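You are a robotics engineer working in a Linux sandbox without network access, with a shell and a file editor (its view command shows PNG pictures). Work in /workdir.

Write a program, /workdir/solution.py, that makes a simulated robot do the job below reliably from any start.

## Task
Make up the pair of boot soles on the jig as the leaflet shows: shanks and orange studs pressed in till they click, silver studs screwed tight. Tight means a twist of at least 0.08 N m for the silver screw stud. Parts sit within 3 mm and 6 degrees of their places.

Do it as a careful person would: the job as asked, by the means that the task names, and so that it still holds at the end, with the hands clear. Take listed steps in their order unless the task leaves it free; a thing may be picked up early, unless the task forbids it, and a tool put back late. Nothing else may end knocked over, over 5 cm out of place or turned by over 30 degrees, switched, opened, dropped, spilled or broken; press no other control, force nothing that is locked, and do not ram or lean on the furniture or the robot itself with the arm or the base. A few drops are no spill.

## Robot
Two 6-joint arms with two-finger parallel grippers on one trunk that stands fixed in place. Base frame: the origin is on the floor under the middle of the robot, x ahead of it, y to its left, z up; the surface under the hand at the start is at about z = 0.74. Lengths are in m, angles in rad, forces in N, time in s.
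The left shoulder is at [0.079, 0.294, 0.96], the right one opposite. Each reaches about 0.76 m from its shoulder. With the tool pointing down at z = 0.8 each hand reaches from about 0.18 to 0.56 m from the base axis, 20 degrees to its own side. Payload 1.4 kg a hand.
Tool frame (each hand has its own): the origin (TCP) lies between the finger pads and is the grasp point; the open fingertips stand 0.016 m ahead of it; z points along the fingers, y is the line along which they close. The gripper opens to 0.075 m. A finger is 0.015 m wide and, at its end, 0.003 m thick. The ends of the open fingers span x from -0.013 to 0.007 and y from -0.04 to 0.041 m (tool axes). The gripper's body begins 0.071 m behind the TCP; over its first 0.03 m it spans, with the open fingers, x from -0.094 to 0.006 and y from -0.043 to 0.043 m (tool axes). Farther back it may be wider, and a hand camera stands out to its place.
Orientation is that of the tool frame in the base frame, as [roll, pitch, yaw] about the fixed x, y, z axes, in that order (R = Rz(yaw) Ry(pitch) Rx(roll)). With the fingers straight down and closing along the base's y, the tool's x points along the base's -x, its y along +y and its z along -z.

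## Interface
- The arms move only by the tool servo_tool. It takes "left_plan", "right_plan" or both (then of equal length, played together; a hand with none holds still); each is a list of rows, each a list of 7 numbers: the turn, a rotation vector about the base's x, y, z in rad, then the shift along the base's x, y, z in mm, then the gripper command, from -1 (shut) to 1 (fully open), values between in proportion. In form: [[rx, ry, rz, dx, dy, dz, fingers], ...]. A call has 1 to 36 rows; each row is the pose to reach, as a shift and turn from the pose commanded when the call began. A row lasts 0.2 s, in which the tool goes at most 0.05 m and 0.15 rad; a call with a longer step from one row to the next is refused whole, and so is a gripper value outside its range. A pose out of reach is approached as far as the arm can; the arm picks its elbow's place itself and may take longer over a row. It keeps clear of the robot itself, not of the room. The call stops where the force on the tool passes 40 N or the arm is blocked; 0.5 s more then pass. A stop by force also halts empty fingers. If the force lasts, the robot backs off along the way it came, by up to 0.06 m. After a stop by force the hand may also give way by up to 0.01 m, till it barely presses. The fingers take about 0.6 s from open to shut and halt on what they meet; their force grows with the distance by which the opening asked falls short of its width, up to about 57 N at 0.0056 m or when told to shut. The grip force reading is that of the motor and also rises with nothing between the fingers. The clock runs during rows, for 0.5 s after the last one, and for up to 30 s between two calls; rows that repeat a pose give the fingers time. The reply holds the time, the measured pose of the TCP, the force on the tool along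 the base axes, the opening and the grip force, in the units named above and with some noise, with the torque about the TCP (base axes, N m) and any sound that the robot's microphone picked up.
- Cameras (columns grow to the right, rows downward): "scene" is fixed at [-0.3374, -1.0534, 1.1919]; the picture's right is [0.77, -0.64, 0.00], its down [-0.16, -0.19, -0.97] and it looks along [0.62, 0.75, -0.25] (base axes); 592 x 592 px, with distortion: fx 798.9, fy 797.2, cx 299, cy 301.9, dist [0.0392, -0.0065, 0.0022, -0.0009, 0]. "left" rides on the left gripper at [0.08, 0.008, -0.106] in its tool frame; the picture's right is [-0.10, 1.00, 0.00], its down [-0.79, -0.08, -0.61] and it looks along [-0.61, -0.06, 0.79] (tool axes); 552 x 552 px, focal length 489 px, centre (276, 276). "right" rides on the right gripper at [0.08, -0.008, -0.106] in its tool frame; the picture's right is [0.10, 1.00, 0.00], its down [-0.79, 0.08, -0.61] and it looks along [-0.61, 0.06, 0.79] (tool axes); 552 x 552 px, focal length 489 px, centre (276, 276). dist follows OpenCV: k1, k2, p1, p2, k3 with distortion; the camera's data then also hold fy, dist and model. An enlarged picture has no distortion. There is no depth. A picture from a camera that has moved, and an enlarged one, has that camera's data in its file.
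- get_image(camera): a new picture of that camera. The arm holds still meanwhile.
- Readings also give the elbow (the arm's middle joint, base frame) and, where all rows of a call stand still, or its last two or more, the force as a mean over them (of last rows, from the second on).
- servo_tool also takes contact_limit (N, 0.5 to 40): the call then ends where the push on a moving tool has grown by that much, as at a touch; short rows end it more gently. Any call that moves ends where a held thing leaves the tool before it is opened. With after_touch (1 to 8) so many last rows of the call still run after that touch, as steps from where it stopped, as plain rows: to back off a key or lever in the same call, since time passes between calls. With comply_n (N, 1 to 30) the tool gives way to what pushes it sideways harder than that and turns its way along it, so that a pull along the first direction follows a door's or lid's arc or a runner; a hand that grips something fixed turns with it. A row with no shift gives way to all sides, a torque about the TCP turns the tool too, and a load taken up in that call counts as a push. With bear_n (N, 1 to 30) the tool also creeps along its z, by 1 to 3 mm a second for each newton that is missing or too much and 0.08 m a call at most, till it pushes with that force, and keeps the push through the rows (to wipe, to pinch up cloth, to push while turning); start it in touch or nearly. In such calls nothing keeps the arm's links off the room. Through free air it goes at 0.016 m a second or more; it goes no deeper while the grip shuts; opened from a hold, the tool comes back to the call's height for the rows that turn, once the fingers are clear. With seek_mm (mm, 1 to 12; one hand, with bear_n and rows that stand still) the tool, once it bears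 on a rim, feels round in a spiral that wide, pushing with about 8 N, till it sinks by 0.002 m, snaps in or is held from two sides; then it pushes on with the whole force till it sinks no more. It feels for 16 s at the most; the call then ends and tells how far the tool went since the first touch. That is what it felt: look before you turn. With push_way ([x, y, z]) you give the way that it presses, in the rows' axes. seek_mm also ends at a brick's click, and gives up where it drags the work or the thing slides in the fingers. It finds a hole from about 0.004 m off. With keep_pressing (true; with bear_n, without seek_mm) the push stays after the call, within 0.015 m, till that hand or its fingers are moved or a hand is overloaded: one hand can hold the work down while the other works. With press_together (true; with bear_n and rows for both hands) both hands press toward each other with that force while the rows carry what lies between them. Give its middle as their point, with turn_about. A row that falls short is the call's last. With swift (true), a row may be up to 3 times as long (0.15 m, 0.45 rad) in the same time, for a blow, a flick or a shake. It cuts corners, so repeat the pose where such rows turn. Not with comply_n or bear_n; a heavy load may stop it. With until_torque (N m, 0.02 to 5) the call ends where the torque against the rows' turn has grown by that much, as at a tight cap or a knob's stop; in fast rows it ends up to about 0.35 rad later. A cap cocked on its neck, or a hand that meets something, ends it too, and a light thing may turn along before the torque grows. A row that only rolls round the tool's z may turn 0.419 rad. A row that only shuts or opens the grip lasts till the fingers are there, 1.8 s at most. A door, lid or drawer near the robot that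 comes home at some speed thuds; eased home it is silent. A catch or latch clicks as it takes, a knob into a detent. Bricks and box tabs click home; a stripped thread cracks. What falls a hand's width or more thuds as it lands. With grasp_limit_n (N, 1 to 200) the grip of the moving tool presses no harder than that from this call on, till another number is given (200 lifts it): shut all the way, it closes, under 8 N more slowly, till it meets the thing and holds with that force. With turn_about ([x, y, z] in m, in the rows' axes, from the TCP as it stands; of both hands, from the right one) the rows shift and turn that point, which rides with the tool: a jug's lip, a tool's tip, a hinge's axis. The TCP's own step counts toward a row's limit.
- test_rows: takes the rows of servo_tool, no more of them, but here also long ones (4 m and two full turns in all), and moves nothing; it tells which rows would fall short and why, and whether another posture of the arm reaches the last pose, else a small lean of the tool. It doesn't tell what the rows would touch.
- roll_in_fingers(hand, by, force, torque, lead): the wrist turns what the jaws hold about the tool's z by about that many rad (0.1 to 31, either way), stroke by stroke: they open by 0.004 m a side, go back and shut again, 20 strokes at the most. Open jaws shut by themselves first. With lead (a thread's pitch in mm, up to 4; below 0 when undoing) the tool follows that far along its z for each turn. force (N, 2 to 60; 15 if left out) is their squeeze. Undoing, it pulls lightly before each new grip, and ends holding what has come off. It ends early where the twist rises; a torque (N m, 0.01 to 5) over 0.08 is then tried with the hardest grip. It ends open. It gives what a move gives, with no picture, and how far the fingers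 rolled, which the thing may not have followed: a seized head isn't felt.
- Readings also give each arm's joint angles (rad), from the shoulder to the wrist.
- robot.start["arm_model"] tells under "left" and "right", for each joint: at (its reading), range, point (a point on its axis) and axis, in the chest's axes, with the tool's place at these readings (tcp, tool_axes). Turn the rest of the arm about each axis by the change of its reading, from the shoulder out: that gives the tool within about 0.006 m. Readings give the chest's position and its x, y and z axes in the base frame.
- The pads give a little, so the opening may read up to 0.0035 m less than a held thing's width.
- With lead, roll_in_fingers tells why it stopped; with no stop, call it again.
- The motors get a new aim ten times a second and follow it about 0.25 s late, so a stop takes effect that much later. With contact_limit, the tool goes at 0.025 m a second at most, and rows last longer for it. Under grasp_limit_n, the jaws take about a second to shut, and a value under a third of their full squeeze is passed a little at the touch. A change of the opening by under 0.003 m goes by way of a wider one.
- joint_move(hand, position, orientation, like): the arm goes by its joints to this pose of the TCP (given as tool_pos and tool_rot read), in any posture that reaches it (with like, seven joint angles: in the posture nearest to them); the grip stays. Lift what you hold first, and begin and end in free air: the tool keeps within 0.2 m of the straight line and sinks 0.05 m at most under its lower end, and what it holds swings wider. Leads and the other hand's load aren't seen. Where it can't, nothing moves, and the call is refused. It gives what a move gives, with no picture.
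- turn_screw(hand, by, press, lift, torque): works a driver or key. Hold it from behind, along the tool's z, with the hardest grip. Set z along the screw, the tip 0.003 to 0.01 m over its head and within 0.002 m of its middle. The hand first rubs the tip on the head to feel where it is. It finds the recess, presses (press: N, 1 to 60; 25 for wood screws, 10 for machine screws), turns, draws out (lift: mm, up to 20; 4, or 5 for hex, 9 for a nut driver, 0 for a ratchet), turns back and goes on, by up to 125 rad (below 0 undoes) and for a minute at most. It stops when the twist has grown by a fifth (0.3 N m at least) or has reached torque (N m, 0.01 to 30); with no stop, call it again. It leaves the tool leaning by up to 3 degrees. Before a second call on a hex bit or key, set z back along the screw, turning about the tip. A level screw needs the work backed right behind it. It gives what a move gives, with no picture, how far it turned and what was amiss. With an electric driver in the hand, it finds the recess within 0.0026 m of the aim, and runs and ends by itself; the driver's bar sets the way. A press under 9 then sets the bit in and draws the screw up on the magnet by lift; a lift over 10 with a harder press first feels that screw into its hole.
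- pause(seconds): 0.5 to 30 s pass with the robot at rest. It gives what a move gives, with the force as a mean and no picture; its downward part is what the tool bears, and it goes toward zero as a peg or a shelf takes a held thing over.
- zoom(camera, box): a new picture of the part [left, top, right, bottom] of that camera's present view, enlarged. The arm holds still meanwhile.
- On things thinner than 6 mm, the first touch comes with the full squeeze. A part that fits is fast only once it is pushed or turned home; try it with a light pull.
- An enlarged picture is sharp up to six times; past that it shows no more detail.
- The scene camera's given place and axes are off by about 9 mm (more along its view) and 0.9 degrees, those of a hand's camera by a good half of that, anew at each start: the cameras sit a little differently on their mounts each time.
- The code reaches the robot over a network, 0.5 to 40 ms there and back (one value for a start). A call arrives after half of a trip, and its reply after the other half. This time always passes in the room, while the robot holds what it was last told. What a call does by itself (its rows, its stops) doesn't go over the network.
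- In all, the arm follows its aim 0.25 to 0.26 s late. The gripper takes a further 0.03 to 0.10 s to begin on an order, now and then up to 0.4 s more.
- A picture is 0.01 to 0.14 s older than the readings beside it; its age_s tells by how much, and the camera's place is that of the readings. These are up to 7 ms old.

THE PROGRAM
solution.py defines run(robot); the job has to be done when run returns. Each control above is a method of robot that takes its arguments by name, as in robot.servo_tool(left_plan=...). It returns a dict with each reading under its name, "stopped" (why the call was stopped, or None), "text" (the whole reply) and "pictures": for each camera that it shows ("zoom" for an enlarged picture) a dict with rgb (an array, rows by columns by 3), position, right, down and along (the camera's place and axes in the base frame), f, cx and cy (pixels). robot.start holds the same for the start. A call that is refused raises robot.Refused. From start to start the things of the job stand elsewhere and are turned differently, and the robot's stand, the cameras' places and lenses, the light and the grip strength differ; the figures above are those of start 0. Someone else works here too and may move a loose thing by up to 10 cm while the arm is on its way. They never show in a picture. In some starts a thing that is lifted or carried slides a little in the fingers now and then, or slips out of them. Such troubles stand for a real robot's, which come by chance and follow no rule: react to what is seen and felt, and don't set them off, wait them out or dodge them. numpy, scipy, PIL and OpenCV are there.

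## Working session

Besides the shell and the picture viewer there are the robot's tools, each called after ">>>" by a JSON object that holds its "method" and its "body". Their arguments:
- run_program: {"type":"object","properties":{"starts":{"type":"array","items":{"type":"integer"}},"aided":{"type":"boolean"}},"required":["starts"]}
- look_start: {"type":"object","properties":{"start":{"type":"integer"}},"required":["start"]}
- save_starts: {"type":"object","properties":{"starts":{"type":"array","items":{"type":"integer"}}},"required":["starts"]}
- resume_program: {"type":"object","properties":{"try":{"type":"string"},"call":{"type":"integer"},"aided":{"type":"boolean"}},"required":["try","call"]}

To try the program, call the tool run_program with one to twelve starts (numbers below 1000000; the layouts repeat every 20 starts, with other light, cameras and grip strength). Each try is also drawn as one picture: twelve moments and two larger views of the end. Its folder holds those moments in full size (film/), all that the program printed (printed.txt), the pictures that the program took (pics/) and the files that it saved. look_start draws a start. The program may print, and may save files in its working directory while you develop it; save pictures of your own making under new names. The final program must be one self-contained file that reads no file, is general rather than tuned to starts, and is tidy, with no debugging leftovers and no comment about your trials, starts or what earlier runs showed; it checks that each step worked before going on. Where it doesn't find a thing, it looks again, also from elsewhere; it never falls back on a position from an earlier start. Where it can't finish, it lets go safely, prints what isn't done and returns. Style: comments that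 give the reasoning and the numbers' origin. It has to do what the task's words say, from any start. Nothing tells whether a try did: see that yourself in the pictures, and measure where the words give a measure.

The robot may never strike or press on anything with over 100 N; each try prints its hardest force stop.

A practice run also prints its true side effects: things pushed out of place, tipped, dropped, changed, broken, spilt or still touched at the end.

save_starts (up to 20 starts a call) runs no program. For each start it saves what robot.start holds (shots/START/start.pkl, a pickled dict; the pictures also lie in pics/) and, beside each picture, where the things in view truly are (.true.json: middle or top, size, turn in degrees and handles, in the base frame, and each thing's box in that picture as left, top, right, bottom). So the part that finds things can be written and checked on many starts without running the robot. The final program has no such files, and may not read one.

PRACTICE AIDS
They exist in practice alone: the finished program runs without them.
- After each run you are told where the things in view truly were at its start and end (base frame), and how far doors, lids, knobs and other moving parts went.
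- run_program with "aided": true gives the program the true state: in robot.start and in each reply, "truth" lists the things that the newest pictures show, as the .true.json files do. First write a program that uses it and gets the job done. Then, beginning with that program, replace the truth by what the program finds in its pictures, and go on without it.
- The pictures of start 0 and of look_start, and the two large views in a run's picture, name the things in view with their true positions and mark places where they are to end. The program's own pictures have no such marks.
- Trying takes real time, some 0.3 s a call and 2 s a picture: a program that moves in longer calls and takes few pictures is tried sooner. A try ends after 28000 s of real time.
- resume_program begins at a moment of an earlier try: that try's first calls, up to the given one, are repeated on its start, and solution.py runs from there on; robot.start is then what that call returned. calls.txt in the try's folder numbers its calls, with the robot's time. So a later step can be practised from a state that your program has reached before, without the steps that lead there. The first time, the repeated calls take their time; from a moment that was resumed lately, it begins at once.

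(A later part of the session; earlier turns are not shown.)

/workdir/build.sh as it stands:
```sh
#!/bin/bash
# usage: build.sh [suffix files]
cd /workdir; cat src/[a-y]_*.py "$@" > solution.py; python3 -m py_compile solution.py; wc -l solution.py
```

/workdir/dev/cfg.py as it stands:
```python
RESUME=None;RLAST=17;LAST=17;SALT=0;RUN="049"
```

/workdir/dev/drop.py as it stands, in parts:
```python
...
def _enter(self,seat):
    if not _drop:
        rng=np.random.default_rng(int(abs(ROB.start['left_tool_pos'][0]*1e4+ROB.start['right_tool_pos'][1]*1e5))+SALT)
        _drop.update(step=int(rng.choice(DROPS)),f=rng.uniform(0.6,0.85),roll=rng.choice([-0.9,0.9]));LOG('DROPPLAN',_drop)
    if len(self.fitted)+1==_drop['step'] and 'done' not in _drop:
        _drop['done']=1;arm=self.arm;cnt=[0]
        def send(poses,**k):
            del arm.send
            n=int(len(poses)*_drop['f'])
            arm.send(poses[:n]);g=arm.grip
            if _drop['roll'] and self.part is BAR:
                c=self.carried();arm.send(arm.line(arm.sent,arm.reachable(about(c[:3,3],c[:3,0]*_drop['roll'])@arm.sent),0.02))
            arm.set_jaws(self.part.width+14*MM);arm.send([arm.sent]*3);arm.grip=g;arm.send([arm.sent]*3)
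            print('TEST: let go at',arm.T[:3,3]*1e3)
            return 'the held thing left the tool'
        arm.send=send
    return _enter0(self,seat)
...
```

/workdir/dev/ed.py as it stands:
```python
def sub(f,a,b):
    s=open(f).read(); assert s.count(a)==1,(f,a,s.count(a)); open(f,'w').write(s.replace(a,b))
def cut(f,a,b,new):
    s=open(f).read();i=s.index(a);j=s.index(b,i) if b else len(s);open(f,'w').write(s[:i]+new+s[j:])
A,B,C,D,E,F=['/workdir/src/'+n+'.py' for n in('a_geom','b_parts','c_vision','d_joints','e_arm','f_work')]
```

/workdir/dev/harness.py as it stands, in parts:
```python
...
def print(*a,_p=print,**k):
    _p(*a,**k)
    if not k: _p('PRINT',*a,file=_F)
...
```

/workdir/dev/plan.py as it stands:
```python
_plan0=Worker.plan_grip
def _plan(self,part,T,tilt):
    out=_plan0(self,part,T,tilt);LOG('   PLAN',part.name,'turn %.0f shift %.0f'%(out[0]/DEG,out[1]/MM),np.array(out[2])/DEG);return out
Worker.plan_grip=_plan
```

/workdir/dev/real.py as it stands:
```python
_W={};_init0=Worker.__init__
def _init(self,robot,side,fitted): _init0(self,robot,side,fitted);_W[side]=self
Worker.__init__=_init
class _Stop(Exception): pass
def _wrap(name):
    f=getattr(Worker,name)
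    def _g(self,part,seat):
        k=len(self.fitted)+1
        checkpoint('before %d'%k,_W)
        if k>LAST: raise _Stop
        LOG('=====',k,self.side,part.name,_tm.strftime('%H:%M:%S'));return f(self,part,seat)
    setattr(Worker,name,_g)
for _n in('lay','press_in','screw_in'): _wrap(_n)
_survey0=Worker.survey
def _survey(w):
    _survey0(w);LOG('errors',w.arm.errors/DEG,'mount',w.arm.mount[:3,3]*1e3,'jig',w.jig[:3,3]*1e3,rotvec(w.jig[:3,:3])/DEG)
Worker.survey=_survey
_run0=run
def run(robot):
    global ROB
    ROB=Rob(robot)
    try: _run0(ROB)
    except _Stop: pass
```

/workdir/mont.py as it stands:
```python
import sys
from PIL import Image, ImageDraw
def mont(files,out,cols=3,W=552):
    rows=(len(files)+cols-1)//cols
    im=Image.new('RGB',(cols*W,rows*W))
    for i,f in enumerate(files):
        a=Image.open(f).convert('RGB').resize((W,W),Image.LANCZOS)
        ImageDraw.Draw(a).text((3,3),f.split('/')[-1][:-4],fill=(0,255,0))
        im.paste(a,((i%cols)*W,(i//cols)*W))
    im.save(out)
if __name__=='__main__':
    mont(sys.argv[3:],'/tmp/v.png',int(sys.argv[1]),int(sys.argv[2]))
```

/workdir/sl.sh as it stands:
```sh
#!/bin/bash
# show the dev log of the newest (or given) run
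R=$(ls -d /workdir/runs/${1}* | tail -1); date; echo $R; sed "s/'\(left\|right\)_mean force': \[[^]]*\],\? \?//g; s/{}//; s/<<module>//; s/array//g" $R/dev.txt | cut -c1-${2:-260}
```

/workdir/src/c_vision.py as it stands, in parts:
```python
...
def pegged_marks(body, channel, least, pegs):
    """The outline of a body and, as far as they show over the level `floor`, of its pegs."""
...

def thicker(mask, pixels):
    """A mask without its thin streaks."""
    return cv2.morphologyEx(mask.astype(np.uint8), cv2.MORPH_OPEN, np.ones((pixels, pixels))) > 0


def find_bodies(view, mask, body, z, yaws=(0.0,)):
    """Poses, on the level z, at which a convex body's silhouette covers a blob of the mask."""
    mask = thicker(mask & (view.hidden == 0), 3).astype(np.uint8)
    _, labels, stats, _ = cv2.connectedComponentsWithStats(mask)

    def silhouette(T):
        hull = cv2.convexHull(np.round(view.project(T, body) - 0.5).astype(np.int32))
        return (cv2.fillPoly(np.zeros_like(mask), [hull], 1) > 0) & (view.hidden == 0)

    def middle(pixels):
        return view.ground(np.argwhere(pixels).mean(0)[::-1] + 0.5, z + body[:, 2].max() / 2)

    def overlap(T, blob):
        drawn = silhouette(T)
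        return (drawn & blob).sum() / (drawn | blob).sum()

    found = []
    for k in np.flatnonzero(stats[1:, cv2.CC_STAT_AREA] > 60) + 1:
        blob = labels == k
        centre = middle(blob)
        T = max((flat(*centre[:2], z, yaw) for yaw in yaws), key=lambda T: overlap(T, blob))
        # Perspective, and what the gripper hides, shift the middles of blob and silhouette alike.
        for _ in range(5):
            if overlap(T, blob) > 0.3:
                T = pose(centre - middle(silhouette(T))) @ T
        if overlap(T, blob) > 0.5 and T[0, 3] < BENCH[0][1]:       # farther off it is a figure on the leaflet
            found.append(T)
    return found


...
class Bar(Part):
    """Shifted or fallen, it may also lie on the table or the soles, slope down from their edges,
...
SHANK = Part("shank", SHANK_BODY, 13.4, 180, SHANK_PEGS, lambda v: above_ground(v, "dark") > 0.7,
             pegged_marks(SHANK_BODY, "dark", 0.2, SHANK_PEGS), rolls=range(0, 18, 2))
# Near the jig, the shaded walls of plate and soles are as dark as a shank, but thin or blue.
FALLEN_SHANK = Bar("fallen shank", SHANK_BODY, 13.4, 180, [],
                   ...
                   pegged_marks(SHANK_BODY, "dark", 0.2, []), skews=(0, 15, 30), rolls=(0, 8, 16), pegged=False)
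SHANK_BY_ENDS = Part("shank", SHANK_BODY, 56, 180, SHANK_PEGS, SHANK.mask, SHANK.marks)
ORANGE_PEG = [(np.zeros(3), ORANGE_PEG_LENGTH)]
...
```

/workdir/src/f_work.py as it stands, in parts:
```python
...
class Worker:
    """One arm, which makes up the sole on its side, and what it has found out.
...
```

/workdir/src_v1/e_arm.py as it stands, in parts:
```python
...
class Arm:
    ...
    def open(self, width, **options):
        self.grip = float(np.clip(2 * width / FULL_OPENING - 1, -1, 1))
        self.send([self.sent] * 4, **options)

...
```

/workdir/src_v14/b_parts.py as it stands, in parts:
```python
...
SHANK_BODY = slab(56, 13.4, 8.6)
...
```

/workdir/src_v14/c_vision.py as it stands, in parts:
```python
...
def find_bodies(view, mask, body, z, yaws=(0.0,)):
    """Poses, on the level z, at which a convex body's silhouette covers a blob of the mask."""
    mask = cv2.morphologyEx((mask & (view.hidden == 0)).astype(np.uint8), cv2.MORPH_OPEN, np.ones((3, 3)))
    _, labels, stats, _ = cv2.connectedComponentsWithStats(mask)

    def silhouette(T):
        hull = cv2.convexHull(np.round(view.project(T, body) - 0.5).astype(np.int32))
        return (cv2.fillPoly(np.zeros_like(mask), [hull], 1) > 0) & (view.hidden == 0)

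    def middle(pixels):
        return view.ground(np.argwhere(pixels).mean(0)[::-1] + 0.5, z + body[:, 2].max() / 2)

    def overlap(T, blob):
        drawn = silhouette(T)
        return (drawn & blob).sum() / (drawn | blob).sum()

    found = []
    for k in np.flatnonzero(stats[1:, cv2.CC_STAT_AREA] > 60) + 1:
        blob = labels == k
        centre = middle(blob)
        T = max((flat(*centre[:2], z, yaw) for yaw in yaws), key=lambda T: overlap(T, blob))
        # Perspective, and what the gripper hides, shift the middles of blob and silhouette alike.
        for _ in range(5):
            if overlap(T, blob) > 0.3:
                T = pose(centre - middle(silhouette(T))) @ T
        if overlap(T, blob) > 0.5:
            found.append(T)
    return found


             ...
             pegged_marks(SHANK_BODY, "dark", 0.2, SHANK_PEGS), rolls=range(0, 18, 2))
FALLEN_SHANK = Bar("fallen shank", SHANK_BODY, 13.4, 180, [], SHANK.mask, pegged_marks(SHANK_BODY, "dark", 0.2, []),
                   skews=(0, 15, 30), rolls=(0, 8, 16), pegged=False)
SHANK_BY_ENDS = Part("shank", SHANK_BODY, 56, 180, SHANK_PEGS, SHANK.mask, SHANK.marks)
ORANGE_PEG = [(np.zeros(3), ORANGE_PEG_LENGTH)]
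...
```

View /tmp/v.png

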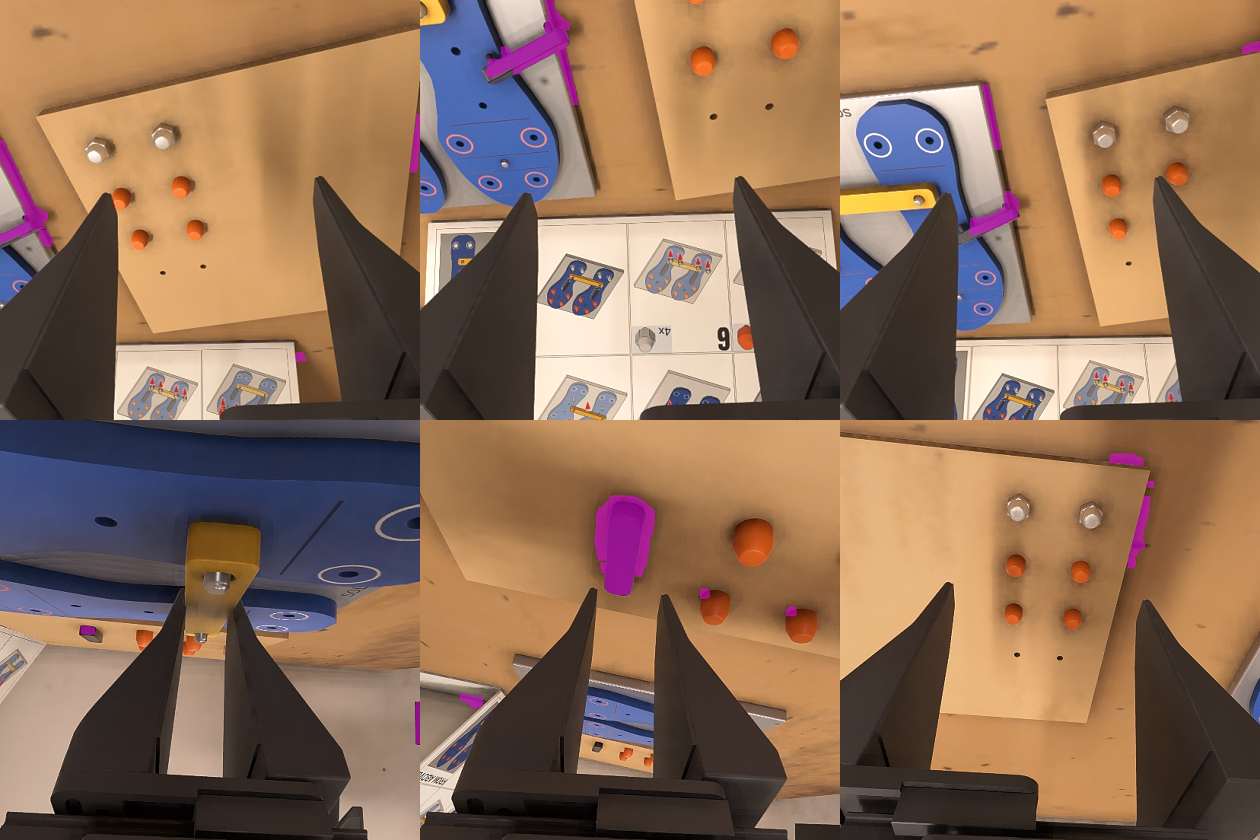

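```bash
cd /workdir; cat > /tmp/e.py <<'EOF'
exec(open('dev/ed.py').read())
sub(C,"""    mask = thicker(mask & (view.hidden == 0), 3).astype(np.uint8)
""","""    mask = cv2.morphologyEx((mask & (view.hidden == 0)).astype(np.uint8), cv2.MORPH_OPEN, np.ones((3, 3)))
""")
cut(C,"def thicker(","def find_bodies(","")
cut(C,'# Near the jig, the shaded walls','SHANK_BY_ENDS',
'''FALLEN_SHANK = Bar("fallen shank", SHANK_BODY, 13.4, 180, [], SHANK.mask, pegged_marks(SHANK_BODY, "dark", 0.2, []),
                   skews=(0, 15, 30), rolls=(0, 8, 16), pegged=False)
''')
EOF
python3 /tmp/e.py
sed -i 's/f=rng.uniform(0.6,0.85)/f=rng.uniform(*WHEN)/' dev/drop.py
echo 'RESUME=None;RLAST=17;LAST=5;SALT=0;DROPS=[4,5];WHEN=(0.2,0.8)' > dev/cfg.py
cat >> dev/drop.py <<'EOF'
_wrap0=Worker.press_in
def _pi(self,part,seat):
    _wrap0(self,part,seat)
    if 'done' in _drop and STOP: print('recovered');raise _Stop
Worker.press_in=_pi
EOF
echo 'STOP=True' >> dev/cfg.py
./build.sh dev/harness.py dev/cfg.py dev/real.py dev/plan.py dev/drop.py; cp src/*.py src_v14/; sync
```

```text
1791 solution.py
```

>>> {"method": "run_program", "body": {"starts": [41,43,44,45,46,47,48,49]}}

```text
start 41: the program ran to its end; ended at 1092 s after 602 calls; force stops 1, the hardest at 40 N; side effects: sole shank left is still touched; picture: runs/052_start41/film.png
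truly, at the start (base frame, m): left boot sole middle [0.567, 0.364, 0.757], turned -86.0 degrees; right boot sole middle [0.543, -0.435, 0.757], turned -88.0 degrees; yellow clamp bar middle [0.643, -0.317, 0.758], turned -90.0 degrees; black shank middle [0.62, 0.24, 0.754], turned 6.0 degrees; orange stud middle [0.527, 0.206, 0.756], turned -84.0 degrees; orange stud middle [0.523, 0.256, 0.756], turned -84.0 degrees; orange stud middle [0.572, 0.211, 0.756], turned -84.0 degrees; orange stud middle [0.567, 0.26, 0.756], turned -84.0 degrees; silver screw stud middle [0.483, 0.202, 0.757], turned -84.0 degrees; silver screw stud middle [0.478, 0.251, 0.757], turned -84.0 degrees; black shank middle [0.583, -0.307, 0.754], turned 0.0 degrees; orange stud middle [0.488, -0.282, 0.756], turned -90.0 degrees; orange stud middle [0.488, -0.332, 0.756], turned -90.0 degrees; orange stud middle [0.533, -0.282, 0.756], turned -90.0 degrees; orange stud middle [0.533, -0.332, 0.756], turned -90.0 degrees; silver screw stud middle [0.443, -0.282, 0.757], turned -90.0 degrees
truly, at the end (base frame, m): left boot sole middle [0.567, 0.068, 0.756], turned -90.0 degrees; right boot sole middle [0.567, -0.039, 0.756], turned -90.0 degrees; yellow clamp bar middle [0.511, 0.015, 0.766], turned 90.0 degrees; black shank middle [0.556, 0.374, 0.803], turned 97.0 degrees; orange stud middle [0.527, 0.206, 0.756], turned -84.0 degrees; orange stud middle [0.523, 0.256, 0.756], turned -84.0 degrees; orange stud middle [0.572, 0.211, 0.756], turned -84.0 degrees; orange stud middle [0.567, 0.26, 0.756], turned -84.0 degrees; silver screw stud middle [0.483, 0.202, 0.757], turned -84.0 degrees; silver screw stud middle [0.478, 0.251, 0.757], turned -84.0 degrees; black shank middle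 [0.561, -0.042, 0.762], turned 90.0 degrees; orange stud middle [0.488, -0.282, 0.756], turned -90.0 degrees; orange stud middle [0.488, -0.332, 0.756], turned -90.0 degrees; orange stud middle [0.533, -0.282, 0.756], turned -90.0 degrees; orange stud middle [0.533, -0.332, 0.756], turned -90.0 degrees; silver screw stud middle [0.443, -0.282, 0.757], turned -90.0 degrees
Trying again: the clamp bar lay askew.
TEST: let go at [546.2 99.0 823.2]
Trying again: the left arm was stopped: the held thing left the tool.
Trying again: the shank is no longer where it was seen.
Trying again: the shank is no longer where it was seen.
Trying again: the shank is no longer where it was seen.
Trying again: the shank is no longer where it was seen.
Trying again: the shank is no longer where it was seen.
Trying again: the shank is no longer where it was seen.
Trying again: the shank is no longer where it was seen.
Trying again: the shank is no longer where it was seen.
Trying again: the left hand does not see where the shank goes.
Trying again: the left hand does not see where the shank goes.
Stopped, because the left hand does not see where the shank goes. Not done or not finished: left shank, left orange studs, right orange studs, right silver studs, left silver studs
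Trying again: the left arm was stopped: stopped in row 20 (left hand): the force on the tool passed its limit at 40 N (the readings are from after the stop); the commanded pose is now the measured one.
The left hand could not stand aside, because the left arm was stopped: stopped in row 4 (left hand): the arm was blocked; the commanded pose is now the measured one.

start 43: the program ran to its end; ended at 396 s after 215 calls; force stops 0; side effects: sole shank right is still touched; picture: runs/052_start43/film.png
truly, at the start (base frame, m): left boot sole middle [0.581, 0.353, 0.757], turned -97.0 degrees; right boot sole middle [0.567, -0.428, 0.757], turned -88.0 degrees; yellow clamp bar middle [0.667, -0.31, 0.758], turned -90.0 degrees; black shank middle [0.61, 0.222, 0.754], turned -5.0 degrees; orange stud middle [0.513, 0.205, 0.756], turned -95.0 degrees; orange stud middle [0.517, 0.255, 0.756], turned -95.0 degrees; orange stud middle [0.558, 0.201, 0.756], turned -95.0 degrees; orange stud middle [0.562, 0.251, 0.756], turned -95.0 degrees; silver screw stud middle [0.468, 0.209, 0.757], turned -95.0 degrees; silver screw stud middle [0.472, 0.258, 0.757], turned -95.0 degrees; black shank middle [0.607, -0.3, 0.754], turned 0.0 degrees; orange stud middle [0.512, -0.275, 0.756], turned -90.0 degrees; orange stud middle [0.512, -0.325, 0.756], turned -90.0 degrees; orange stud middle [0.557, -0.275, 0.756], turned -90.0 degrees; orange stud middle [0.557, -0.325, 0.756], turned -90.0 degrees; silver screw stud middle [0.467, -0.275, 0.757], turned -90.0 degrees
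truly, at the end (base frame, m): left boot sole middle [0.567, 0.068, 0.756], turned -90.0 degrees; right boot sole middle [0.567, -0.039, 0.756], turned -90.0 degrees; yellow clamp bar middle [0.51, 0.014, 0.766], turned 90.0 degrees; black shank middle [0.61, 0.222, 0.754], turned -5.0 degrees; orange stud middle [0.513, 0.205, 0.756], turned -95.0 degrees; orange stud middle [0.558, 0.201, 0.756], turned -95.0 degrees; orange stud middle [0.562, 0.251, 0.756], turned -95.0 degrees; silver screw stud middle [0.468, 0.209, 0.757], turned -95.0 degrees; black shank middle [0.561, -0.042, 0.762], turned -90.0 degrees; orange stud middle [0.512, -0.275, 0.756], turned -90.0 degrees; orange stud middle [0.512, -0.325, 0.756], turned -90.0 degrees; orange stud middle [0.557, -0.275, 0.756], turned -90.0 degrees; orange stud middle [0.557, -0.325, 0.756], turned -90.0 degrees; silver screw stud middle [0.467, -0.275, 0.757], turned -90.0 degrees; silver screw stud middle [0.467, -0.325, 0.757], turned -90.0 degrees; sole jig middle [0.567, 0.015, 0.758], turned -90.0 degrees
Trying again: the clamp bar lay askew.
TEST: let go at [584.6 -209.4 821.6]
Trying again: the right arm was stopped: the held thing left the tool.
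Trying again: the fallen shank is no longer where it was seen.
Trying again: the fallen shank is no longer where it was seen.
Trying again: the shank lay on its back.
recovered

start 44: the program ran to its end; ended at 875 s after 467 calls; force stops 0; side effects: none; picture: runs/052_start44/film.png
truly, at the start (base frame, m): left boot sole middle [0.567, 0.343, 0.757], turned -92.0 degrees; right boot sole middle [0.558, -0.436, 0.757], turned -88.0 degrees; yellow clamp bar middle [0.658, -0.318, 0.758], turned -90.0 degrees; black shank middle [0.607, 0.215, 0.754], turned 0.0 degrees; orange stud middle [0.512, 0.19, 0.756], turned -90.0 degrees; orange stud middle [0.512, 0.24, 0.756], turned -90.0 degrees; orange stud middle [0.557, 0.19, 0.756], turned -90.0 degrees; orange stud middle [0.557, 0.24, 0.756], turned -90.0 degrees; silver screw stud middle [0.467, 0.19, 0.757], turned -90.0 degrees; silver screw stud middle [0.467, 0.24, 0.757], turned -90.0 degrees; black shank middle [0.598, -0.308, 0.754], turned 0.0 degrees; orange stud middle [0.503, -0.284, 0.756], turned -90.0 degrees; orange stud middle [0.503, -0.334, 0.756], turned -90.0 degrees; orange stud middle [0.548, -0.284, 0.756], turned -90.0 degrees; orange stud middle [0.548, -0.334, 0.756], turned -90.0 degrees; silver screw stud middle [0.458, -0.284, 0.757], turned -90.0 degrees
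truly, at the end (base frame, m): left boot sole middle [0.567, 0.068, 0.756], turned -90.0 degrees; right boot sole middle [0.567, -0.039, 0.756], turned -90.0 degrees; yellow clamp bar middle [0.51, 0.015, 0.766], turned 90.0 degrees; black shank middle [0.564, 0.144, 0.747], turned 60.0 degrees; orange stud middle [0.512, 0.19, 0.756], turned -90.0 degrees; orange stud middle [0.512, 0.24, 0.756], turned -90.0 degrees; orange stud middle [0.557, 0.19, 0.756], turned -90.0 degrees; orange stud middle [0.557, 0.24, 0.756], turned -90.0 degrees; silver screw stud middle [0.467, 0.19, 0.757], turned -90.0 degrees; silver screw stud middle [0.467, 0.24, 0.757], turned -90.0 degrees; black shank middle [0.56, -0.042, 0.762], turned 90.0 degrees; orange stud middle [0.503, -0.284, 0.756], turned -90.0 degrees; orange stud middle [0.503, -0.334, 0.756], turned -90.0 degrees; orange stud middle [0.548, -0.283, 0.756], turned -90.0 degrees; orange stud middle [0.548, -0.333, 0.756], turned -90.0 degrees; silver screw stud middle [0.458, -0.284, 0.757], turned -90.0 degrees
Trying again: the clamp bar lay askew.
TEST: let go at [566.1 142.2 820.8]
Trying again: the left arm was stopped: the held thing left the tool.
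Trying again: the fallen shank is no longer where it was seen.
Trying again: the fallen shank is no longer where it was seen.
Trying again: the fallen shank let the fingers close to 0 mm.
Trying again: the fallen shank let the fingers close to 0 mm.
Trying again: the fallen shank let the fingers close to 0 mm.
Trying again: the fallen shank let the fingers close to 0 mm.
Trying again: the fallen shank is no longer where it was seen.
Trying again: the fallen shank let the fingers close to 0 mm.
Trying again: the fallen shank let the fingers close to 0 mm.
Trying again: the fallen shank let the fingers close to 0 mm.
Stopped, because the fallen shank let the fingers close to 0 mm. Not done or not finished: left shank, left orange studs, right orange studs, right silver studs, left silver studs

start 45: the program ran to its end; ended at 621 s after 352 calls; force stops 0; side effects: sole shank right is still touched; picture: runs/052_start45/film.png
truly, at the start (base frame, m): left boot sole middle [0.567, 0.343, 0.757], turned -92.0 degrees; right boot sole middle [0.555, -0.433, 0.757], turned -86.0 degrees; yellow clamp bar middle [0.651, -0.313, 0.758], turned -88.0 degrees; black shank middle [0.607, 0.215, 0.754], turned 0.0 degrees; orange stud middle [0.512, 0.19, 0.756], turned -90.0 degrees; orange stud middle [0.512, 0.24, 0.756], turned -90.0 degrees; orange stud middle [0.557, 0.19, 0.756], turned -90.0 degrees; orange stud middle [0.557, 0.24, 0.756], turned -90.0 degrees; silver screw stud middle [0.467, 0.19, 0.757], turned -90.0 degrees; silver screw stud middle [0.467, 0.24, 0.757], turned -90.0 degrees; black shank middle [0.591, -0.304, 0.754], turned 2.0 degrees; orange stud middle [0.495, -0.282, 0.756], turned -88.0 degrees; orange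 stud middle [0.497, -0.332, 0.756], turned -88.0 degrees; orange stud middle [0.54, -0.281, 0.756], turned -88.0 degrees; orange stud middle [0.542, -0.331, 0.756], turned -88.0 degrees; silver screw stud middle [0.45, -0.284, 0.757], turned -88.0 degrees
truly, at the end (base frame, m): left boot sole middle [0.567, 0.069, 0.756], turned -90.0 degrees; right boot sole middle [0.567, -0.039, 0.756], turned -90.0 degrees; yellow clamp bar middle [0.51, 0.015, 0.766], turned 90.0 degrees; black shank middle [0.607, 0.215, 0.754], turned 0.0 degrees; orange stud middle [0.512, 0.19, 0.756], turned -90.0 degrees; orange stud middle [0.512, 0.24, 0.756], turned -90.0 degrees; orange stud middle [0.557, 0.19, 0.756], turned -90.0 degrees; orange stud middle [0.557, 0.24, 0.756], turned -90.0 degrees; silver screw stud middle [0.467, 0.19, 0.757], turned -90.0 degrees; silver screw stud middle [0.467, 0.24, 0.757], turned -90.0 degrees; black shank middle [0.561, -0.042, 0.762], turned -90.0 degrees; orange stud middle [0.495, -0.282, 0.756], turned -88.0 degrees; orange stud middle [0.497, -0.332, 0.756], turned -88.0 degrees; orange stud middle [0.54, -0.281, 0.756], turned -88.0 degrees; orange stud middle [0.542, -0.331, 0.756], turned -88.0 degrees; silver screw stud middle [0.45, -0.284, 0.757], turned -88.0 degrees
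TEST: let go at [577.8 -300.2 821.5]
Trying again: the right arm was stopped: the held thing left the tool.
Trying again: the shank lay on its back.
Trying again: the shank is no longer where it was seen.
Trying again: the shank is no longer where it was seen.
Trying again: the shank is no longer where it was seen.
Trying again: the shank is no longer where it was seen.
recovered

start 46: the program ran to its end; ended at 790 s after 435 calls; force stops 0; side effects: none; picture: runs/052_start46/film.png
truly, at the start (base frame, m): left boot sole middle [0.567, 0.343, 0.757], turned -92.0 degrees; right boot sole middle [0.557, -0.437, 0.757], turned -86.0 degrees; yellow clamp bar middle [0.653, -0.317, 0.758], turned -88.0 degrees; black shank middle [0.607, 0.215, 0.754], turned 0.0 degrees; orange stud middle [0.512, 0.19, 0.756], turned -90.0 degrees; orange stud middle [0.512, 0.24, 0.756], turned -90.0 degrees; orange stud middle [0.557, 0.19, 0.756], turned -90.0 degrees; orange stud middle [0.557, 0.24, 0.756], turned -90.0 degrees; silver screw stud middle [0.467, 0.19, 0.757], turned -90.0 degrees; silver screw stud middle [0.467, 0.24, 0.757], turned -90.0 degrees; black shank middle [0.593, -0.308, 0.754], turned 2.0 degrees; orange stud middle [0.497, -0.286, 0.756], turned -88.0 degrees; orange stud middle [0.499, -0.336, 0.756], turned -88.0 degrees; orange stud middle [0.542, -0.285, 0.756], turned -88.0 degrees; orange stud middle [0.544, -0.335, 0.756], turned -88.0 degrees; silver screw stud middle [0.452, -0.287, 0.757], turned -88.0 degrees
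truly, at the end (base frame, m): left boot sole middle [0.567, 0.068, 0.756], turned -90.0 degrees; right boot sole middle [0.566, -0.039, 0.756], turned -90.0 degrees; yellow clamp bar middle [0.511, 0.015, 0.766], turned 90.0 degrees; black shank middle [0.343, 0.303, 0.747], turned 90.0 degrees; orange stud middle [0.513, 0.19, 0.756], turned -90.0 degrees; orange stud middle [0.513, 0.24, 0.756], turned -90.0 degrees; orange stud middle [0.558, 0.19, 0.756], turned -90.0 degrees; orange stud middle [0.558, 0.24, 0.756], turned -90.0 degrees; silver screw stud middle [0.468, 0.19, 0.757], turned -90.0 degrees; silver screw stud middle [0.468, 0.24, 0.757], turned -90.0 degrees; black shank middle [0.56, -0.042, 0.762], turned 90.0 degrees; orange stud middle [0.498, -0.286, 0.756], turned -88.0 degrees; orange stud middle [0.499, -0.335, 0.756], turned -88.0 degrees; orange stud middle [0.542, -0.285, 0.756], turned -88.0 degrees; orange stud middle [0.544, -0.335, 0.756], turned -88.0 degrees; silver screw stud middle [0.453, -0.287, 0.757], turned -88.0 degrees
Trying again: the right arm was stopped: stopped in row 14 (right hand): the held thing left the tool; the commanded pose is now the measured one.
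Trying again: the clamp bar lay askew.
TEST: let go at [555.1 87.3 822.5]
Trying again: the left arm was stopped: the held thing left the tool.
Trying again: the fallen shank let the fingers close to 0 mm.
Trying again: the fallen shank is no longer where it was seen.
Trying again: the fallen shank let the fingers close to 0 mm.
Trying again: the fallen shank let the fingers close to 0 mm.
Trying again: the fallen shank let the fingers close to 0 mm.
Trying again: the shank is no longer where it was seen.
Trying again: the shank is no longer where it was seen.
Trying again: the shank is no longer where it was seen.
Trying again: the fallen shank is no longer where it was seen.
Trying again: the shank is no longer where it was seen.
Stopped, because the shank is no longer where it was seen. Not done or not finished: left shank, left orange studs, right orange studs, right silver studs, left silver studs

start 47: the program ran to its end; ended at 640 s after 336 calls; force stops 0; side effects: none; picture: runs/052_start47/film.png
truly, at the start (base frame, m): left boot sole middle [0.567, 0.343, 0.757], turned -92.0 degrees; right boot sole middle [0.557, -0.429, 0.757], turned -82.0 degrees; yellow clamp bar middle [0.644, -0.301, 0.758], turned -84.0 degrees; black shank middle [0.607, 0.215, 0.754], turned 0.0 degrees; orange stud middle [0.512, 0.19, 0.756], turned -90.0 degrees; orange stud middle [0.512, 0.24, 0.756], turned -90.0 degrees; orange stud middle [0.557, 0.19, 0.756], turned -90.0 degrees; orange stud middle [0.557, 0.24, 0.756], turned -90.0 degrees; silver screw stud middle [0.467, 0.19, 0.757], turned -90.0 degrees; silver screw stud middle [0.467, 0.24, 0.757], turned -90.0 degrees; black shank middle [0.584, -0.297, 0.754], turned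 6.0 degrees; orange stud middle [0.486, -0.282, 0.756], turned -84.0 degrees; orange stud middle [0.492, -0.332, 0.756], turned -84.0 degrees; orange stud middle [0.531, -0.278, 0.756], turned -84.0 degrees; orange stud middle [0.536, -0.327, 0.756], turned -84.0 degrees; silver screw stud middle [0.442, -0.287, 0.757], turned -84.0 degrees
truly, at the end (base frame, m): left boot sole middle [0.567, 0.068, 0.756], turned -90.0 degrees; right boot sole middle [0.566, -0.039, 0.756], turned -90.0 degrees; yellow clamp bar middle [0.511, 0.015, 0.766], turned 90.0 degrees; black shank middle [0.566, 0.147, 0.758], turned 90.0 degrees; orange stud middle [0.512, 0.19, 0.756], turned -90.0 degrees; orange stud middle [0.557, 0.19, 0.756], turned -90.0 degrees; orange stud middle [0.557, 0.24, 0.756], turned -90.0 degrees; silver screw stud middle [0.467, 0.19, 0.757], turned -90.0 degrees; black shank middle [0.56, -0.042, 0.762], turned 89.0 degrees; orange stud middle [0.487, -0.282, 0.756], turned -84.0 degrees; orange stud middle [0.492, -0.332, 0.756], turned -84.0 degrees; orange stud middle [0.531, -0.278, 0.756], turned -84.0 degrees; orange stud middle [0.537, -0.327, 0.756], turned -84.0 degrees; silver screw stud middle [0.442, -0.287, 0.757], turned -84.0 degrees; silver screw stud middle [0.447, -0.337, 0.757], turned -84.0 degrees; left sole board middle [0.567, 0.285, 0.746], turned -90.0 degrees
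TEST: let go at [560.2 147.0 821.3]
Trying again: the left arm was stopped: the held thing left the tool.
Trying again: the fallen shank is no longer where it was seen.
Trying again: the fallen shank is no longer where it was seen.
Trying again: the fallen shank is no longer where it was seen.
Trying again: the fallen shank is no longer where it was seen.
Trying again: the fallen shank is no longer where it was seen.
Trying again: the fallen shank is no longer where it was seen.
Trying again: the fallen shank is no longer where it was seen.
Trying again: the fallen shank is no longer where it was seen.
Trying again: the fallen shank is no longer where it was seen.
Trying again: the fallen shank is no longer where it was seen.
Stopped, because the fallen shank is no longer where it was seen. Not done or not finished: left shank, left orange studs, right orange studs, right silver studs, left silver studs

start 48: the program ran to its end; ended at 997 s after 502 calls; force stops 0; side effects: none; picture: runs/052_start48/film.png
truly, at the start (base frame, m): left boot sole middle [0.556, 0.37, 0.757], turned -86.0 degrees; right boot sole middle [0.567, -0.428, 0.757], turned -88.0 degrees; yellow clamp bar middle [0.667, -0.31, 0.758], turned -90.0 degrees; black shank middle [0.61, 0.247, 0.754], turned 6.0 degrees; orange stud middle [0.519, 0.212, 0.756], turned -84.0 degrees; orange stud middle [0.513, 0.262, 0.756], turned -84.0 degrees; orange stud middle [0.563, 0.217, 0.756], turned -84.0 degrees; orange stud middle [0.558, 0.267, 0.756], turned -84.0 degrees; silver screw stud middle [0.474, 0.207, 0.757], turned -84.0 degrees; silver screw stud middle [0.468, 0.257, 0.757], turned -84.0 degrees; black shank middle [0.607, -0.3, 0.754], turned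 0.0 degrees; orange stud middle [0.512, -0.275, 0.756], turned -90.0 degrees; orange stud middle [0.512, -0.325, 0.756], turned -90.0 degrees; orange stud middle [0.557, -0.275, 0.756], turned -90.0 degrees; orange stud middle [0.557, -0.325, 0.756], turned -90.0 degrees; silver screw stud middle [0.467, -0.275, 0.757], turned -90.0 degrees
truly, at the end (base frame, m): left boot sole middle [0.567, 0.069, 0.756], turned -90.0 degrees; right boot sole middle [0.567, -0.039, 0.756], turned -90.0 degrees; yellow clamp bar middle [0.511, 0.015, 0.766], turned 90.0 degrees; black shank middle [0.351, 0.305, 0.747], turned 90.0 degrees; orange stud middle [0.519, 0.212, 0.756], turned -84.0 degrees; orange stud middle [0.513, 0.262, 0.756], turned -84.0 degrees; orange stud middle [0.563, 0.217, 0.756], turned -84.0 degrees; orange stud middle [0.558, 0.267, 0.756], turned -84.0 degrees; silver screw stud middle [0.474, 0.207, 0.757], turned -84.0 degrees; silver screw stud middle [0.468, 0.257, 0.757], turned -84.0 degrees; black shank middle [0.561, -0.042, 0.762], turned -90.0 degrees; orange stud middle [0.512, -0.275, 0.756], turned -90.0 degrees; orange stud middle [0.512, -0.325, 0.756], turned -90.0 degrees; orange stud middle [0.557, -0.275, 0.756], turned -90.0 degrees; orange stud middle [0.557, -0.325, 0.756], turned -90.0 degrees; silver screw stud middle [0.467, -0.275, 0.757], turned -90.0 degrees
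Trying again: the clamp bar lay askew.
TEST: let go at [604.1 250.5 807.4]
Trying again: the left arm was stopped: the held thing left the tool.
Trying again: the shank lay on its back.
Trying again: the shank is no longer where it was seen.
Trying again: the shank is no longer where it was seen.
Trying again: the shank is no longer where it was seen.
Trying again: the shank is no longer where it was seen.
Trying again: the shank is no longer where it was seen.
Trying again: the shank is no longer where it was seen.
Trying again: the shank is no longer where it was seen.
Trying again: the shank is no longer where it was seen.
Trying again: the shank is no longer where it was seen.
Stopped, because the shank is no longer where it was seen. Not done or not finished: left shank, left orange studs, right orange studs, right silver studs, left silver studs

start 49: the program ran to its end; ended at 479 s after 256 calls; force stops 0; side effects: sole shank right is still touched; picture: runs/052_start49/film.png
truly, at the start (base frame, m): left boot sole middle [0.576, 0.35, 0.757], turned -94.0 degrees; right boot sole middle [0.568, -0.438, 0.757], turned -85.0 degrees; yellow clamp bar middle [0.662, -0.315, 0.758], turned -87.0 degrees; black shank middle [0.611, 0.22, 0.754], turned -2.0 degrees; orange stud middle [0.516, 0.199, 0.756], turned -92.0 degrees; orange stud middle [0.517, 0.249, 0.756], turned -92.0 degrees; orange stud middle [0.561, 0.197, 0.756], turned -92.0 degrees; orange stud middle [0.562, 0.247, 0.756], turned -92.0 degrees; silver screw stud middle [0.471, 0.2, 0.757], turned -92.0 degrees; silver screw stud middle [0.472, 0.25, 0.757], turned -92.0 degrees; black shank middle [0.601, -0.308, 0.754], turned 3.0 degrees; orange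 stud middle [0.505, -0.288, 0.756], turned -87.0 degrees; orange stud middle [0.508, -0.338, 0.756], turned -87.0 degrees; orange stud middle [0.55, -0.286, 0.756], turned -87.0 degrees; orange stud middle [0.553, -0.336, 0.756], turned -87.0 degrees; silver screw stud middle [0.46, -0.29, 0.757], turned -87.0 degrees
truly, at the end (base frame, m): left boot sole middle [0.567, 0.069, 0.756], turned -90.0 degrees; right boot sole middle [0.567, -0.039, 0.756], turned -90.0 degrees; yellow clamp bar middle [0.51, 0.015, 0.766], turned 90.0 degrees; orange stud middle [0.516, 0.199, 0.756], turned -92.0 degrees; orange stud middle [0.517, 0.249, 0.756], turned -92.0 degrees; orange stud middle [0.561, 0.197, 0.756], turned -92.0 degrees; orange stud middle [0.562, 0.247, 0.756], turned -92.0 degrees; silver screw stud middle [0.471, 0.2, 0.757], turned -92.0 degrees; silver screw stud middle [0.472, 0.25, 0.757], turned -92.0 degrees; black shank middle [0.561, -0.042, 0.762], turned -90.0 degrees; orange stud middle [0.505, -0.289, 0.756], turned -87.0 degrees; orange stud middle [0.508, -0.339, 0.756], turned -87.0 degrees; orange stud middle [0.55, -0.287, 0.756], turned -87.0 degrees; orange stud middle [0.553, -0.337, 0.756], turned -87.0 degrees; silver screw stud middle [0.46, -0.291, 0.757], turned -87.0 degrees; silver screw stud middle [0.463, -0.341, 0.757], turned -87.0 degrees
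Trying again: the clamp bar lay askew.
TEST: let go at [611.4 -215.2 820.8]
Trying again: the right arm was stopped: the held thing left the tool.
Trying again: the fallen shank is no longer where it was seen.
Trying again: the shank lay on its back.
Trying again: the shank lay on its back.
recovered
```

```bash
cd /workdir; ./sl.sh 052_start48 190 | sed -n '/lay on its back/,$p' | sed 's/doubt \[[^]]*\]//' | grep -v 'fits_on' | grep -A1 'pic.*take_fallen_shank\|PRINT' | grep -v '^--' | head -50 | cut -c1-170; ./sl.sh 052_start41 190 | sed -n '/TEST/,$p' | sed 's/doubt \[[^]]*\]//' | grep -v 'fits_on' | grep -A1 'pic.*take_fallen_shank\|PRINT' | grep -v '^--' | head -24 | cut -c1-170
```

```text
PRINT Trying again: the shank lay on its back.
   PLAN fallen shank turn 0 shift 0 [25.0 -0.0 -0.0]
#193 pic 65 left ['take_fallen_shank', 'once'] 0.8s
   fit take_fallen_shank share 0.44 n 76 x [-8.2 1.2 -4.0 0.6 2.7 -1.1 -0.5 -0.5 -0.3]  T [341.6 308.3 747.4] [90.6 2.9 1.2]
#195 pic 66 left ['see_loose', 'take_fallen_shank'] 0.9s
   fit see_loose share 0.33 n 48 x [-0.0 -1.2 -5.0 -0.1 -0.2 -0.1 0.1 0.0 0.0]  T [341.3 313.2 746.3] [90.5 2.8 1.0]
PRINT Trying again: the shank is no longer where it was seen.
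#196 t=363.5  left go<search<locate  (4, ([-1.7, 2.8, 25.6])) -> [339.9 301.3 796.1] F [3.0, -2.9, -2.2] M [-0.02, 0.0, 0.05] w 0.075 0.0   1.0s
#226 pic 78 left ['take_fallen_shank', 'once'] 0.8s
   fit take_fallen_shank share 0.56 n 98 x [-3.0 0.3 -3.8 -1.1 -0.2 -1.1 -0.2 -0.3 -0.3]  T [347.0 308.1 746.4] [88.9 0.7 -1.0]
#228 pic 79 left ['see_loose', 'take_fallen_shank'] 0.8s
   fit see_loose share 0.32 n 47 x [0.2 0.2 -4.9 -0.1 -0.6 -0.2 0.1 0.0 0.0]  T [347.3 313.0 746.4] [88.9 0.4 -1.6]
PRINT Trying again: the shank is no longer where it was seen.
#229 t=431.5  left go<search<locate  (4, ([-2.0, 2.5, 25.6])) -> [344.7 300.1 794.7] F [0.1, -0.7, -0.8] M [0.0, -0.04, 0.06] w 0.0747 0.1   0.9s
#260 pic 91 left ['take_fallen_shank', 'once'] 1.0s
   fit take_fallen_shank share 0.55 n 96 x [-2.9 0.4 -3.3 0.8 -0.0 -1.2 -0.3 -0.3 -0.3]  T [347.1 307.6 746.6] [90.8 0.9 -1.0]
#262 pic 92 left ['see_loose', 'take_fallen_shank'] 0.9s
   fit see_loose share 0.30 n 42 x [0.2 0.4 -4.7 -0.1 -0.7 -0.1 0.1 0.0 0.0]  T [347.2 312.4 747.1] [90.7 0.5 -1.6]
PRINT Trying again: the shank is no longer where it was seen.
#263 t=502.5  left go<search<locate  (4, ([-2.2, 2.0, 25.1])) -> [344.9 298.7 794.8] F [0.7, 0.2, -3.7] M [-0.03, -0.02, -0.07] w 0.0749 0.2   1.3s
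#293 pic 104 left ['take_fallen_shank', 'once'] 0.9s
   fit take_fallen_shank share 0.51 n 89 x [-4.6 0.5 -3.8 -0.8 0.2 -2.4 -0.2 -0.3 -0.2]  T [345.4 308.1 746.6] [89.1 2.1 -1.7]
#295 pic 105 left ['see_loose', 'take_fallen_shank'] 0.9s
   fit see_loose share 0.31 n 45 x [-0.1 0.0 -4.7 -0.1 -0.5 -0.1 0.2 0.0 0.0]  T [345.2 312.8 746.5] [89.0 1.7 -2.3]
PRINT Trying again: the shank is no longer where it was seen.
#296 t=570.1  left go<search<locate  (4, ([-2.2, 2.3, 24.9])) -> [343.1 300.3 794.6] F [2.0, -2.1, -0.4] M [0.0, -0.04, -0.02] w 0.0751 0.0   0.9s
#327 pic 117 left ['take_fallen_shank', 'once'] 0.9s
   fit take_fallen_shank share 0.57 n 101 x [-1.7 0.6 -3.8 -1.3 -0.1 -0.7 -0.4 -0.3 -0.2]  T [348.3 308.1 746.6] [88.6 0.5 -0.6]
#329 pic 118 left ['see_loose', 'take_fallen_shank'] 0.9s
   fit see_loose share 0.34 n 50 x [-0.2 -0.1 -4.8 -0.1 -0.8 -0.2 0.1 0.0 0.0]  T [348.1 313.0 746.4] [88.6 0.0 -1.4]
#331 pic 119 left ['see_loose', 'take_fallen_shank'] 1.2s
   fit see_loose share 0.20 n 31 x [-1.1 -3.8 -0.8 0.0 0.3 0.2 -0.2 0.0 0.0]  T [347.0 313.7 742.6] [88.6 0.1 -1.0]
PRINT Trying again: the shank is no longer where it was seen.
#332 t=641.5  left go<search<locate  (4, ([-2.3, 2.0, 24.1])) -> [352.3 298.0 779.4] F [1.2, -0.4, -0.4] M [-0.02, -0.02, 0.0] w 0.0748 0.1   0.7s
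#363 pic 131 left ['take_fallen_shank', 'once'] 0.8s
   fit take_fallen_shank share 0.58 n 101 x [-3.7 0.6 -4.2 -1.2 -0.6 -0.5 -0.3 -0.2 -0.2]  T [346.4 308.5 746.6] [88.8 -0.0 -0.9]
#365 pic 132 left ['see_loose', 'take_fallen_shank'] 1.2s
   fit see_loose share 0.32 n 47 x [0.3 -0.2 -5.1 -0.1 -0.7 -0.2 0.2 0.0 0.0]  T [346.8 313.6 746.3] [88.7 -0.5 -1.6]
PRINT Trying again: the shank is no longer where it was seen.
#366 t=711.7  left go<search<locate  (4, ([-1.9, 2.9, 24.8])) -> [344.7 300.9 794.0] F [0.6, -0.4, -0.3] M [0.0, -0.03, -0.01] w 0.0746 0.1   1.1s
#397 pic 144 left ['take_fallen_shank', 'once'] 0.8s
   fit take_fallen_shank share 0.53 n 94 x [-3.0 0.1 -4.3 -1.1 -0.1 -0.5 -0.3 -0.3 -0.1]  T [347.0 308.6 746.1] [88.9 0.3 -0.5]
#399 pic 145 left ['see_loose', 'take_fallen_shank'] 0.8s
   fit see_loose share 0.30 n 44 x [0.3 0.7 -4.8 -0.1 -0.3 -0.1 0.2 0.0 0.0]  T [347.2 313.5 746.7] [88.8 0.1 -0.8]
PRINT Trying again: the shank is no longer where it was seen.
#400 t=782.0  left go<search<locate  (4, ([-2.3, 1.9, 24.1])) -> [344.7 300.5 793.0] F [-0.4, -1.0, -1.6] M [-0.06, -0.04, 0.02] w 0.0743 0.0   0.6s
#430 pic 157 left ['take_fallen_shank', 'once'] 0.8s
   fit take_fallen_shank share 0.55 n 97 x [-1.3 0.7 -4.7 -1.4 -0.1 0.6 -0.4 -0.5 -0.3]  T [348.7 309.0 746.8] [88.6 -0.5 0.4]
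#432 pic 158 left ['see_loose', 'take_fallen_shank'] 0.8s
   fit see_loose share 0.32 n 47 x [0.1 -0.5 -4.8 -0.1 -0.5 -0.1 0.1 0.0 0.0]  T [348.8 313.8 746.2] [88.6 -0.8 -0.1]
PRINT TEST: let go at [546.2 99.0 823.2]
PRINT Trying again: the left arm was stopped: the held thing left the tool.
#150 t=277.7  left go<search<locate  (3, ([-0.8, 2.2, 19.2])) -> [548.8 89.2 843.8] F [6.1, -3.2, -0.6] M [0.01, -0.02, -0.04] w 0.0 42.8   1.8s
#176 pic 64 left ['take_fallen_shank', 'once'] 1.3s
   fit take_fallen_shank share 0.99 n 143 x [-4.6 -3.7 -8.0 -0.1 -1.3 -0.2 -0.2 0.0 0.0]  T [345.5 303.7 756.1] [179.9 0.3 -2.0]
#178 pic 65 left ['see_loose', 'take_fallen_shank'] 0.8s
   fit see_loose share 0.75 n 119 x [-0.0 -0.1 -0.7 -0.0 -0.2 0.1 -0.2 0.0 0.0]  T [345.5 303.9 756.8] [179.8 0.1 -2.3]
#180 pic 66 left ['see_loose', 'take_fallen_shank'] 0.8s
   fit see_loose share 0.24 n 40 x [0.3 -5.0 0.8 0.0 0.0 -0.1 0.0 0.0 0.0]  T [345.8 308.8 755.9] [179.8 0.4 -2.3]
PRINT Trying again: the shank is no longer where it was seen.
#181 t=335.1  left go<search<locate  (4, ([-0.3, 1.2, 24.3])) -> [346.8 288.5 773.3] F [1.1, 0.2, -0.3] M [-0.03, -0.01, 0.02] w 0.0748 0.0   0.8s
#216 pic 80 left ['take_fallen_shank', 'once'] 1.0s
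   fit take_fallen_shank share 0.49 n 68 x [-5.6 8.5 1.0 2.0 0.4 -0.8 1.2 0.0 0.0]  T [344.4 291.4 747.1] [-178.0 -1.3 -0.6]
#218 pic 81 left ['see_loose', 'take_fallen_shank'] 0.9s
   fit see_loose share 0.47 n 70 x [0.1 -0.5 -1.0 0.4 0.0 0.9 0.8 0.0 0.0]  T [344.4 291.8 748.2] [-177.6 0.0 -0.7]
#220 pic 82 left ['see_loose', 'take_fallen_shank'] 1.3s
   fit see_loose share 0.26 n 42 x [0.1 0.3 -2.1 0.2 -0.1 -1.8 0.3 0.0 0.0]  T [344.5 291.4 750.2] [-177.5 -2.7 -0.6]
PRINT Trying again: the shank is no longer where it was seen.
#221 t=408.9  left go<search<locate  (4, ([0.2, 2.5, 25.4])) -> [345.4 277.8 774.1] F [-0.2, 0.3, -2.1] M [-0.03, -0.06, 0.03] w 0.0749 0.1   1.3s
#255 pic 96 left ['take_fallen_shank', 'once'] 0.9s
   fit take_fallen_shank share 0.88 n 139 x [-2.4 2.0 -4.5 -0.1 0.1 -2.5 -0.9 -0.5 -0.5]  T [347.5 308.8 748.1] [89.9 2.0 -1.9]
#257 pic 97 left ['see_loose', 'take_fallen_shank'] 0.9s
   fit see_loose share 0.22 n 29 x [0.1 -1.3 -7.1 -0.0 0.2 0.2 -1.1 0.0 0.0]  T [347.5 315.9 746.8] [89.9 2.1 -1.6]
PRINT Trying again: the shank is no longer where it was seen.
```

```bash
cd /workdir; R=runs/052_start; python3 mont.py 3 430 ${R}48/o065.jpg ${R}48/o066.jpg ${R}41/o064.jpg ${R}41/o066.jpg ${R}41/o096.jpg ${R}41/o097.jpg; for s in 44 46 47; do ./sl.sh 052_start$s 190 | sed -n '/TEST/,$p' | sed 's/doubt \[[^]]*\]//' | grep -v 'fits_on' | grep -A1 'pic.*see_loose\|PLAN' | grep -v '^--' | head -9 | cut -c1-150; done
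```

```text
   PLAN fallen shank turn 180 shift 0 [25.0 -0.0 -0.0]
#167 t=311.3  left go<take<take_fallen_shank  (11, ([20.2, 87.4, -100.5])) -> [545.7 154.4 799.8] F [-7.0, 3.0, 0.1] M [-0.04, -0.07, -0.04] w 0.0318 
#168 pic 64 left ['see_loose', 'take'] 0.8s
   fit see_loose share 0.30 n 37 x [3.9 3.4 -6.8 -2.5 -4.0 -4.3 -0.7]  T [559.0 145.8 749.3] [0.8 3.9 -1.6]
   PLAN fallen shank turn 180 shift 0 [25.0 -0.0 -0.0]
#182 t=338.6  left go<take<take_fallen_shank  (12, ([31.0, 92.4, -117.6])) -> [555.1 158.0 781.5] F [-2.1, 0.3, 0.3] M [-0.02, 0.04, -0.01] w 0.0311 0
#183 pic 71 left ['see_loose', 'take'] 0.8s
   fit see_loose share 0.28 n 34 x [0.6 -2.1 0.4 -0.0 -0.0 -1.4 -0.5]  T [568.4 144.6 739.9] [-0.0 -0.0 -1.2]
   PLAN fallen shank turn 0 shift 0 [25.0 -0.0 -0.0]
   PLAN fallen shank turn 0 shift 0 [25.0 -0.0 -0.0]
#184 t=328.7  left go<take<take_fallen_shank  (10, ([16.5, -31.8, -105.4])) -> [540.1 151.9 796.8] F [-0.6, 0.5, 0.2] M [-0.02, 0.0, 0.0] w 0.0315 0.0
#185 pic 71 left ['see_loose', 'take'] 1.0s
   fit see_loose share 0.54 n 68 x [-3.7 -0.5 -0.8 0.0 -0.0 0.2 0.9]  T [551.2 139.9 751.7] [0.0 -0.0 -0.2]
#187 pic 72 left ['see_loose', 'take'] 0.9s
   fit see_loose share 0.39 n 47 x [-2.8 -0.9 -0.8 0.0 -0.1 0.1 0.1]  T [548.4 139.0 750.9] [0.0 -0.1 -0.1]
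#189 pic 73 left ['see_loose', 'take'] 0.9s
   fit see_loose share 0.37 n 46 x [-1.7 0.2 -0.0 0.0 -0.0 -0.1 -0.0]  T [546.6 139.2 751.6] [0.0 -0.1 -0.2]
   PLAN fallen shank turn 0 shift 0 [25.0 -0.0 -0.0]
   PLAN fallen shank turn 0 shift 0 [25.0 -0.0 -0.0]
#153 t=286.3  left go<take<take_fallen_shank  (12, ([111.9, 80.6, -97.2])) -> [542.6 138.9 806.2] F [-1.5, 0.6, 1.0] M [-0.01, 0.0, -0.03] w 0.0313 0.
#154 pic 59 left ['see_loose', 'take'] 1.4s
   fit see_loose share 0.12 n 18 x [-6.9 -6.4 -4.8 -0.6 -2.8 1.2 0.0]  T [542.5 142.3 757.9] [90.1 -4.7 -0.7]
   PLAN fallen shank turn 180 shift 0 [25.0 0.0 0.0]
#168 t=314.9  left go<take<take_fallen_shank  (15, ([38.0, 105.4, -114.3])) -> [565.9 164.4 788.7] F [-2.0, 0.5, 0.2] M [0.01, 0.04, 0.0] w 0.0314 0.0
#169 pic 66 left ['see_loose', 'take'] 0.9s
   fit see_loose share 0.26 n 34 x [-2.2 -8.5 -7.8 4.1 -4.2 2.4 0.3]  T [562.7 147.8 754.7] [-79.9 29.8 -30.0]
   PLAN fallen shank turn 180 shift 0 [25.0 -0.0 -0.0]
```

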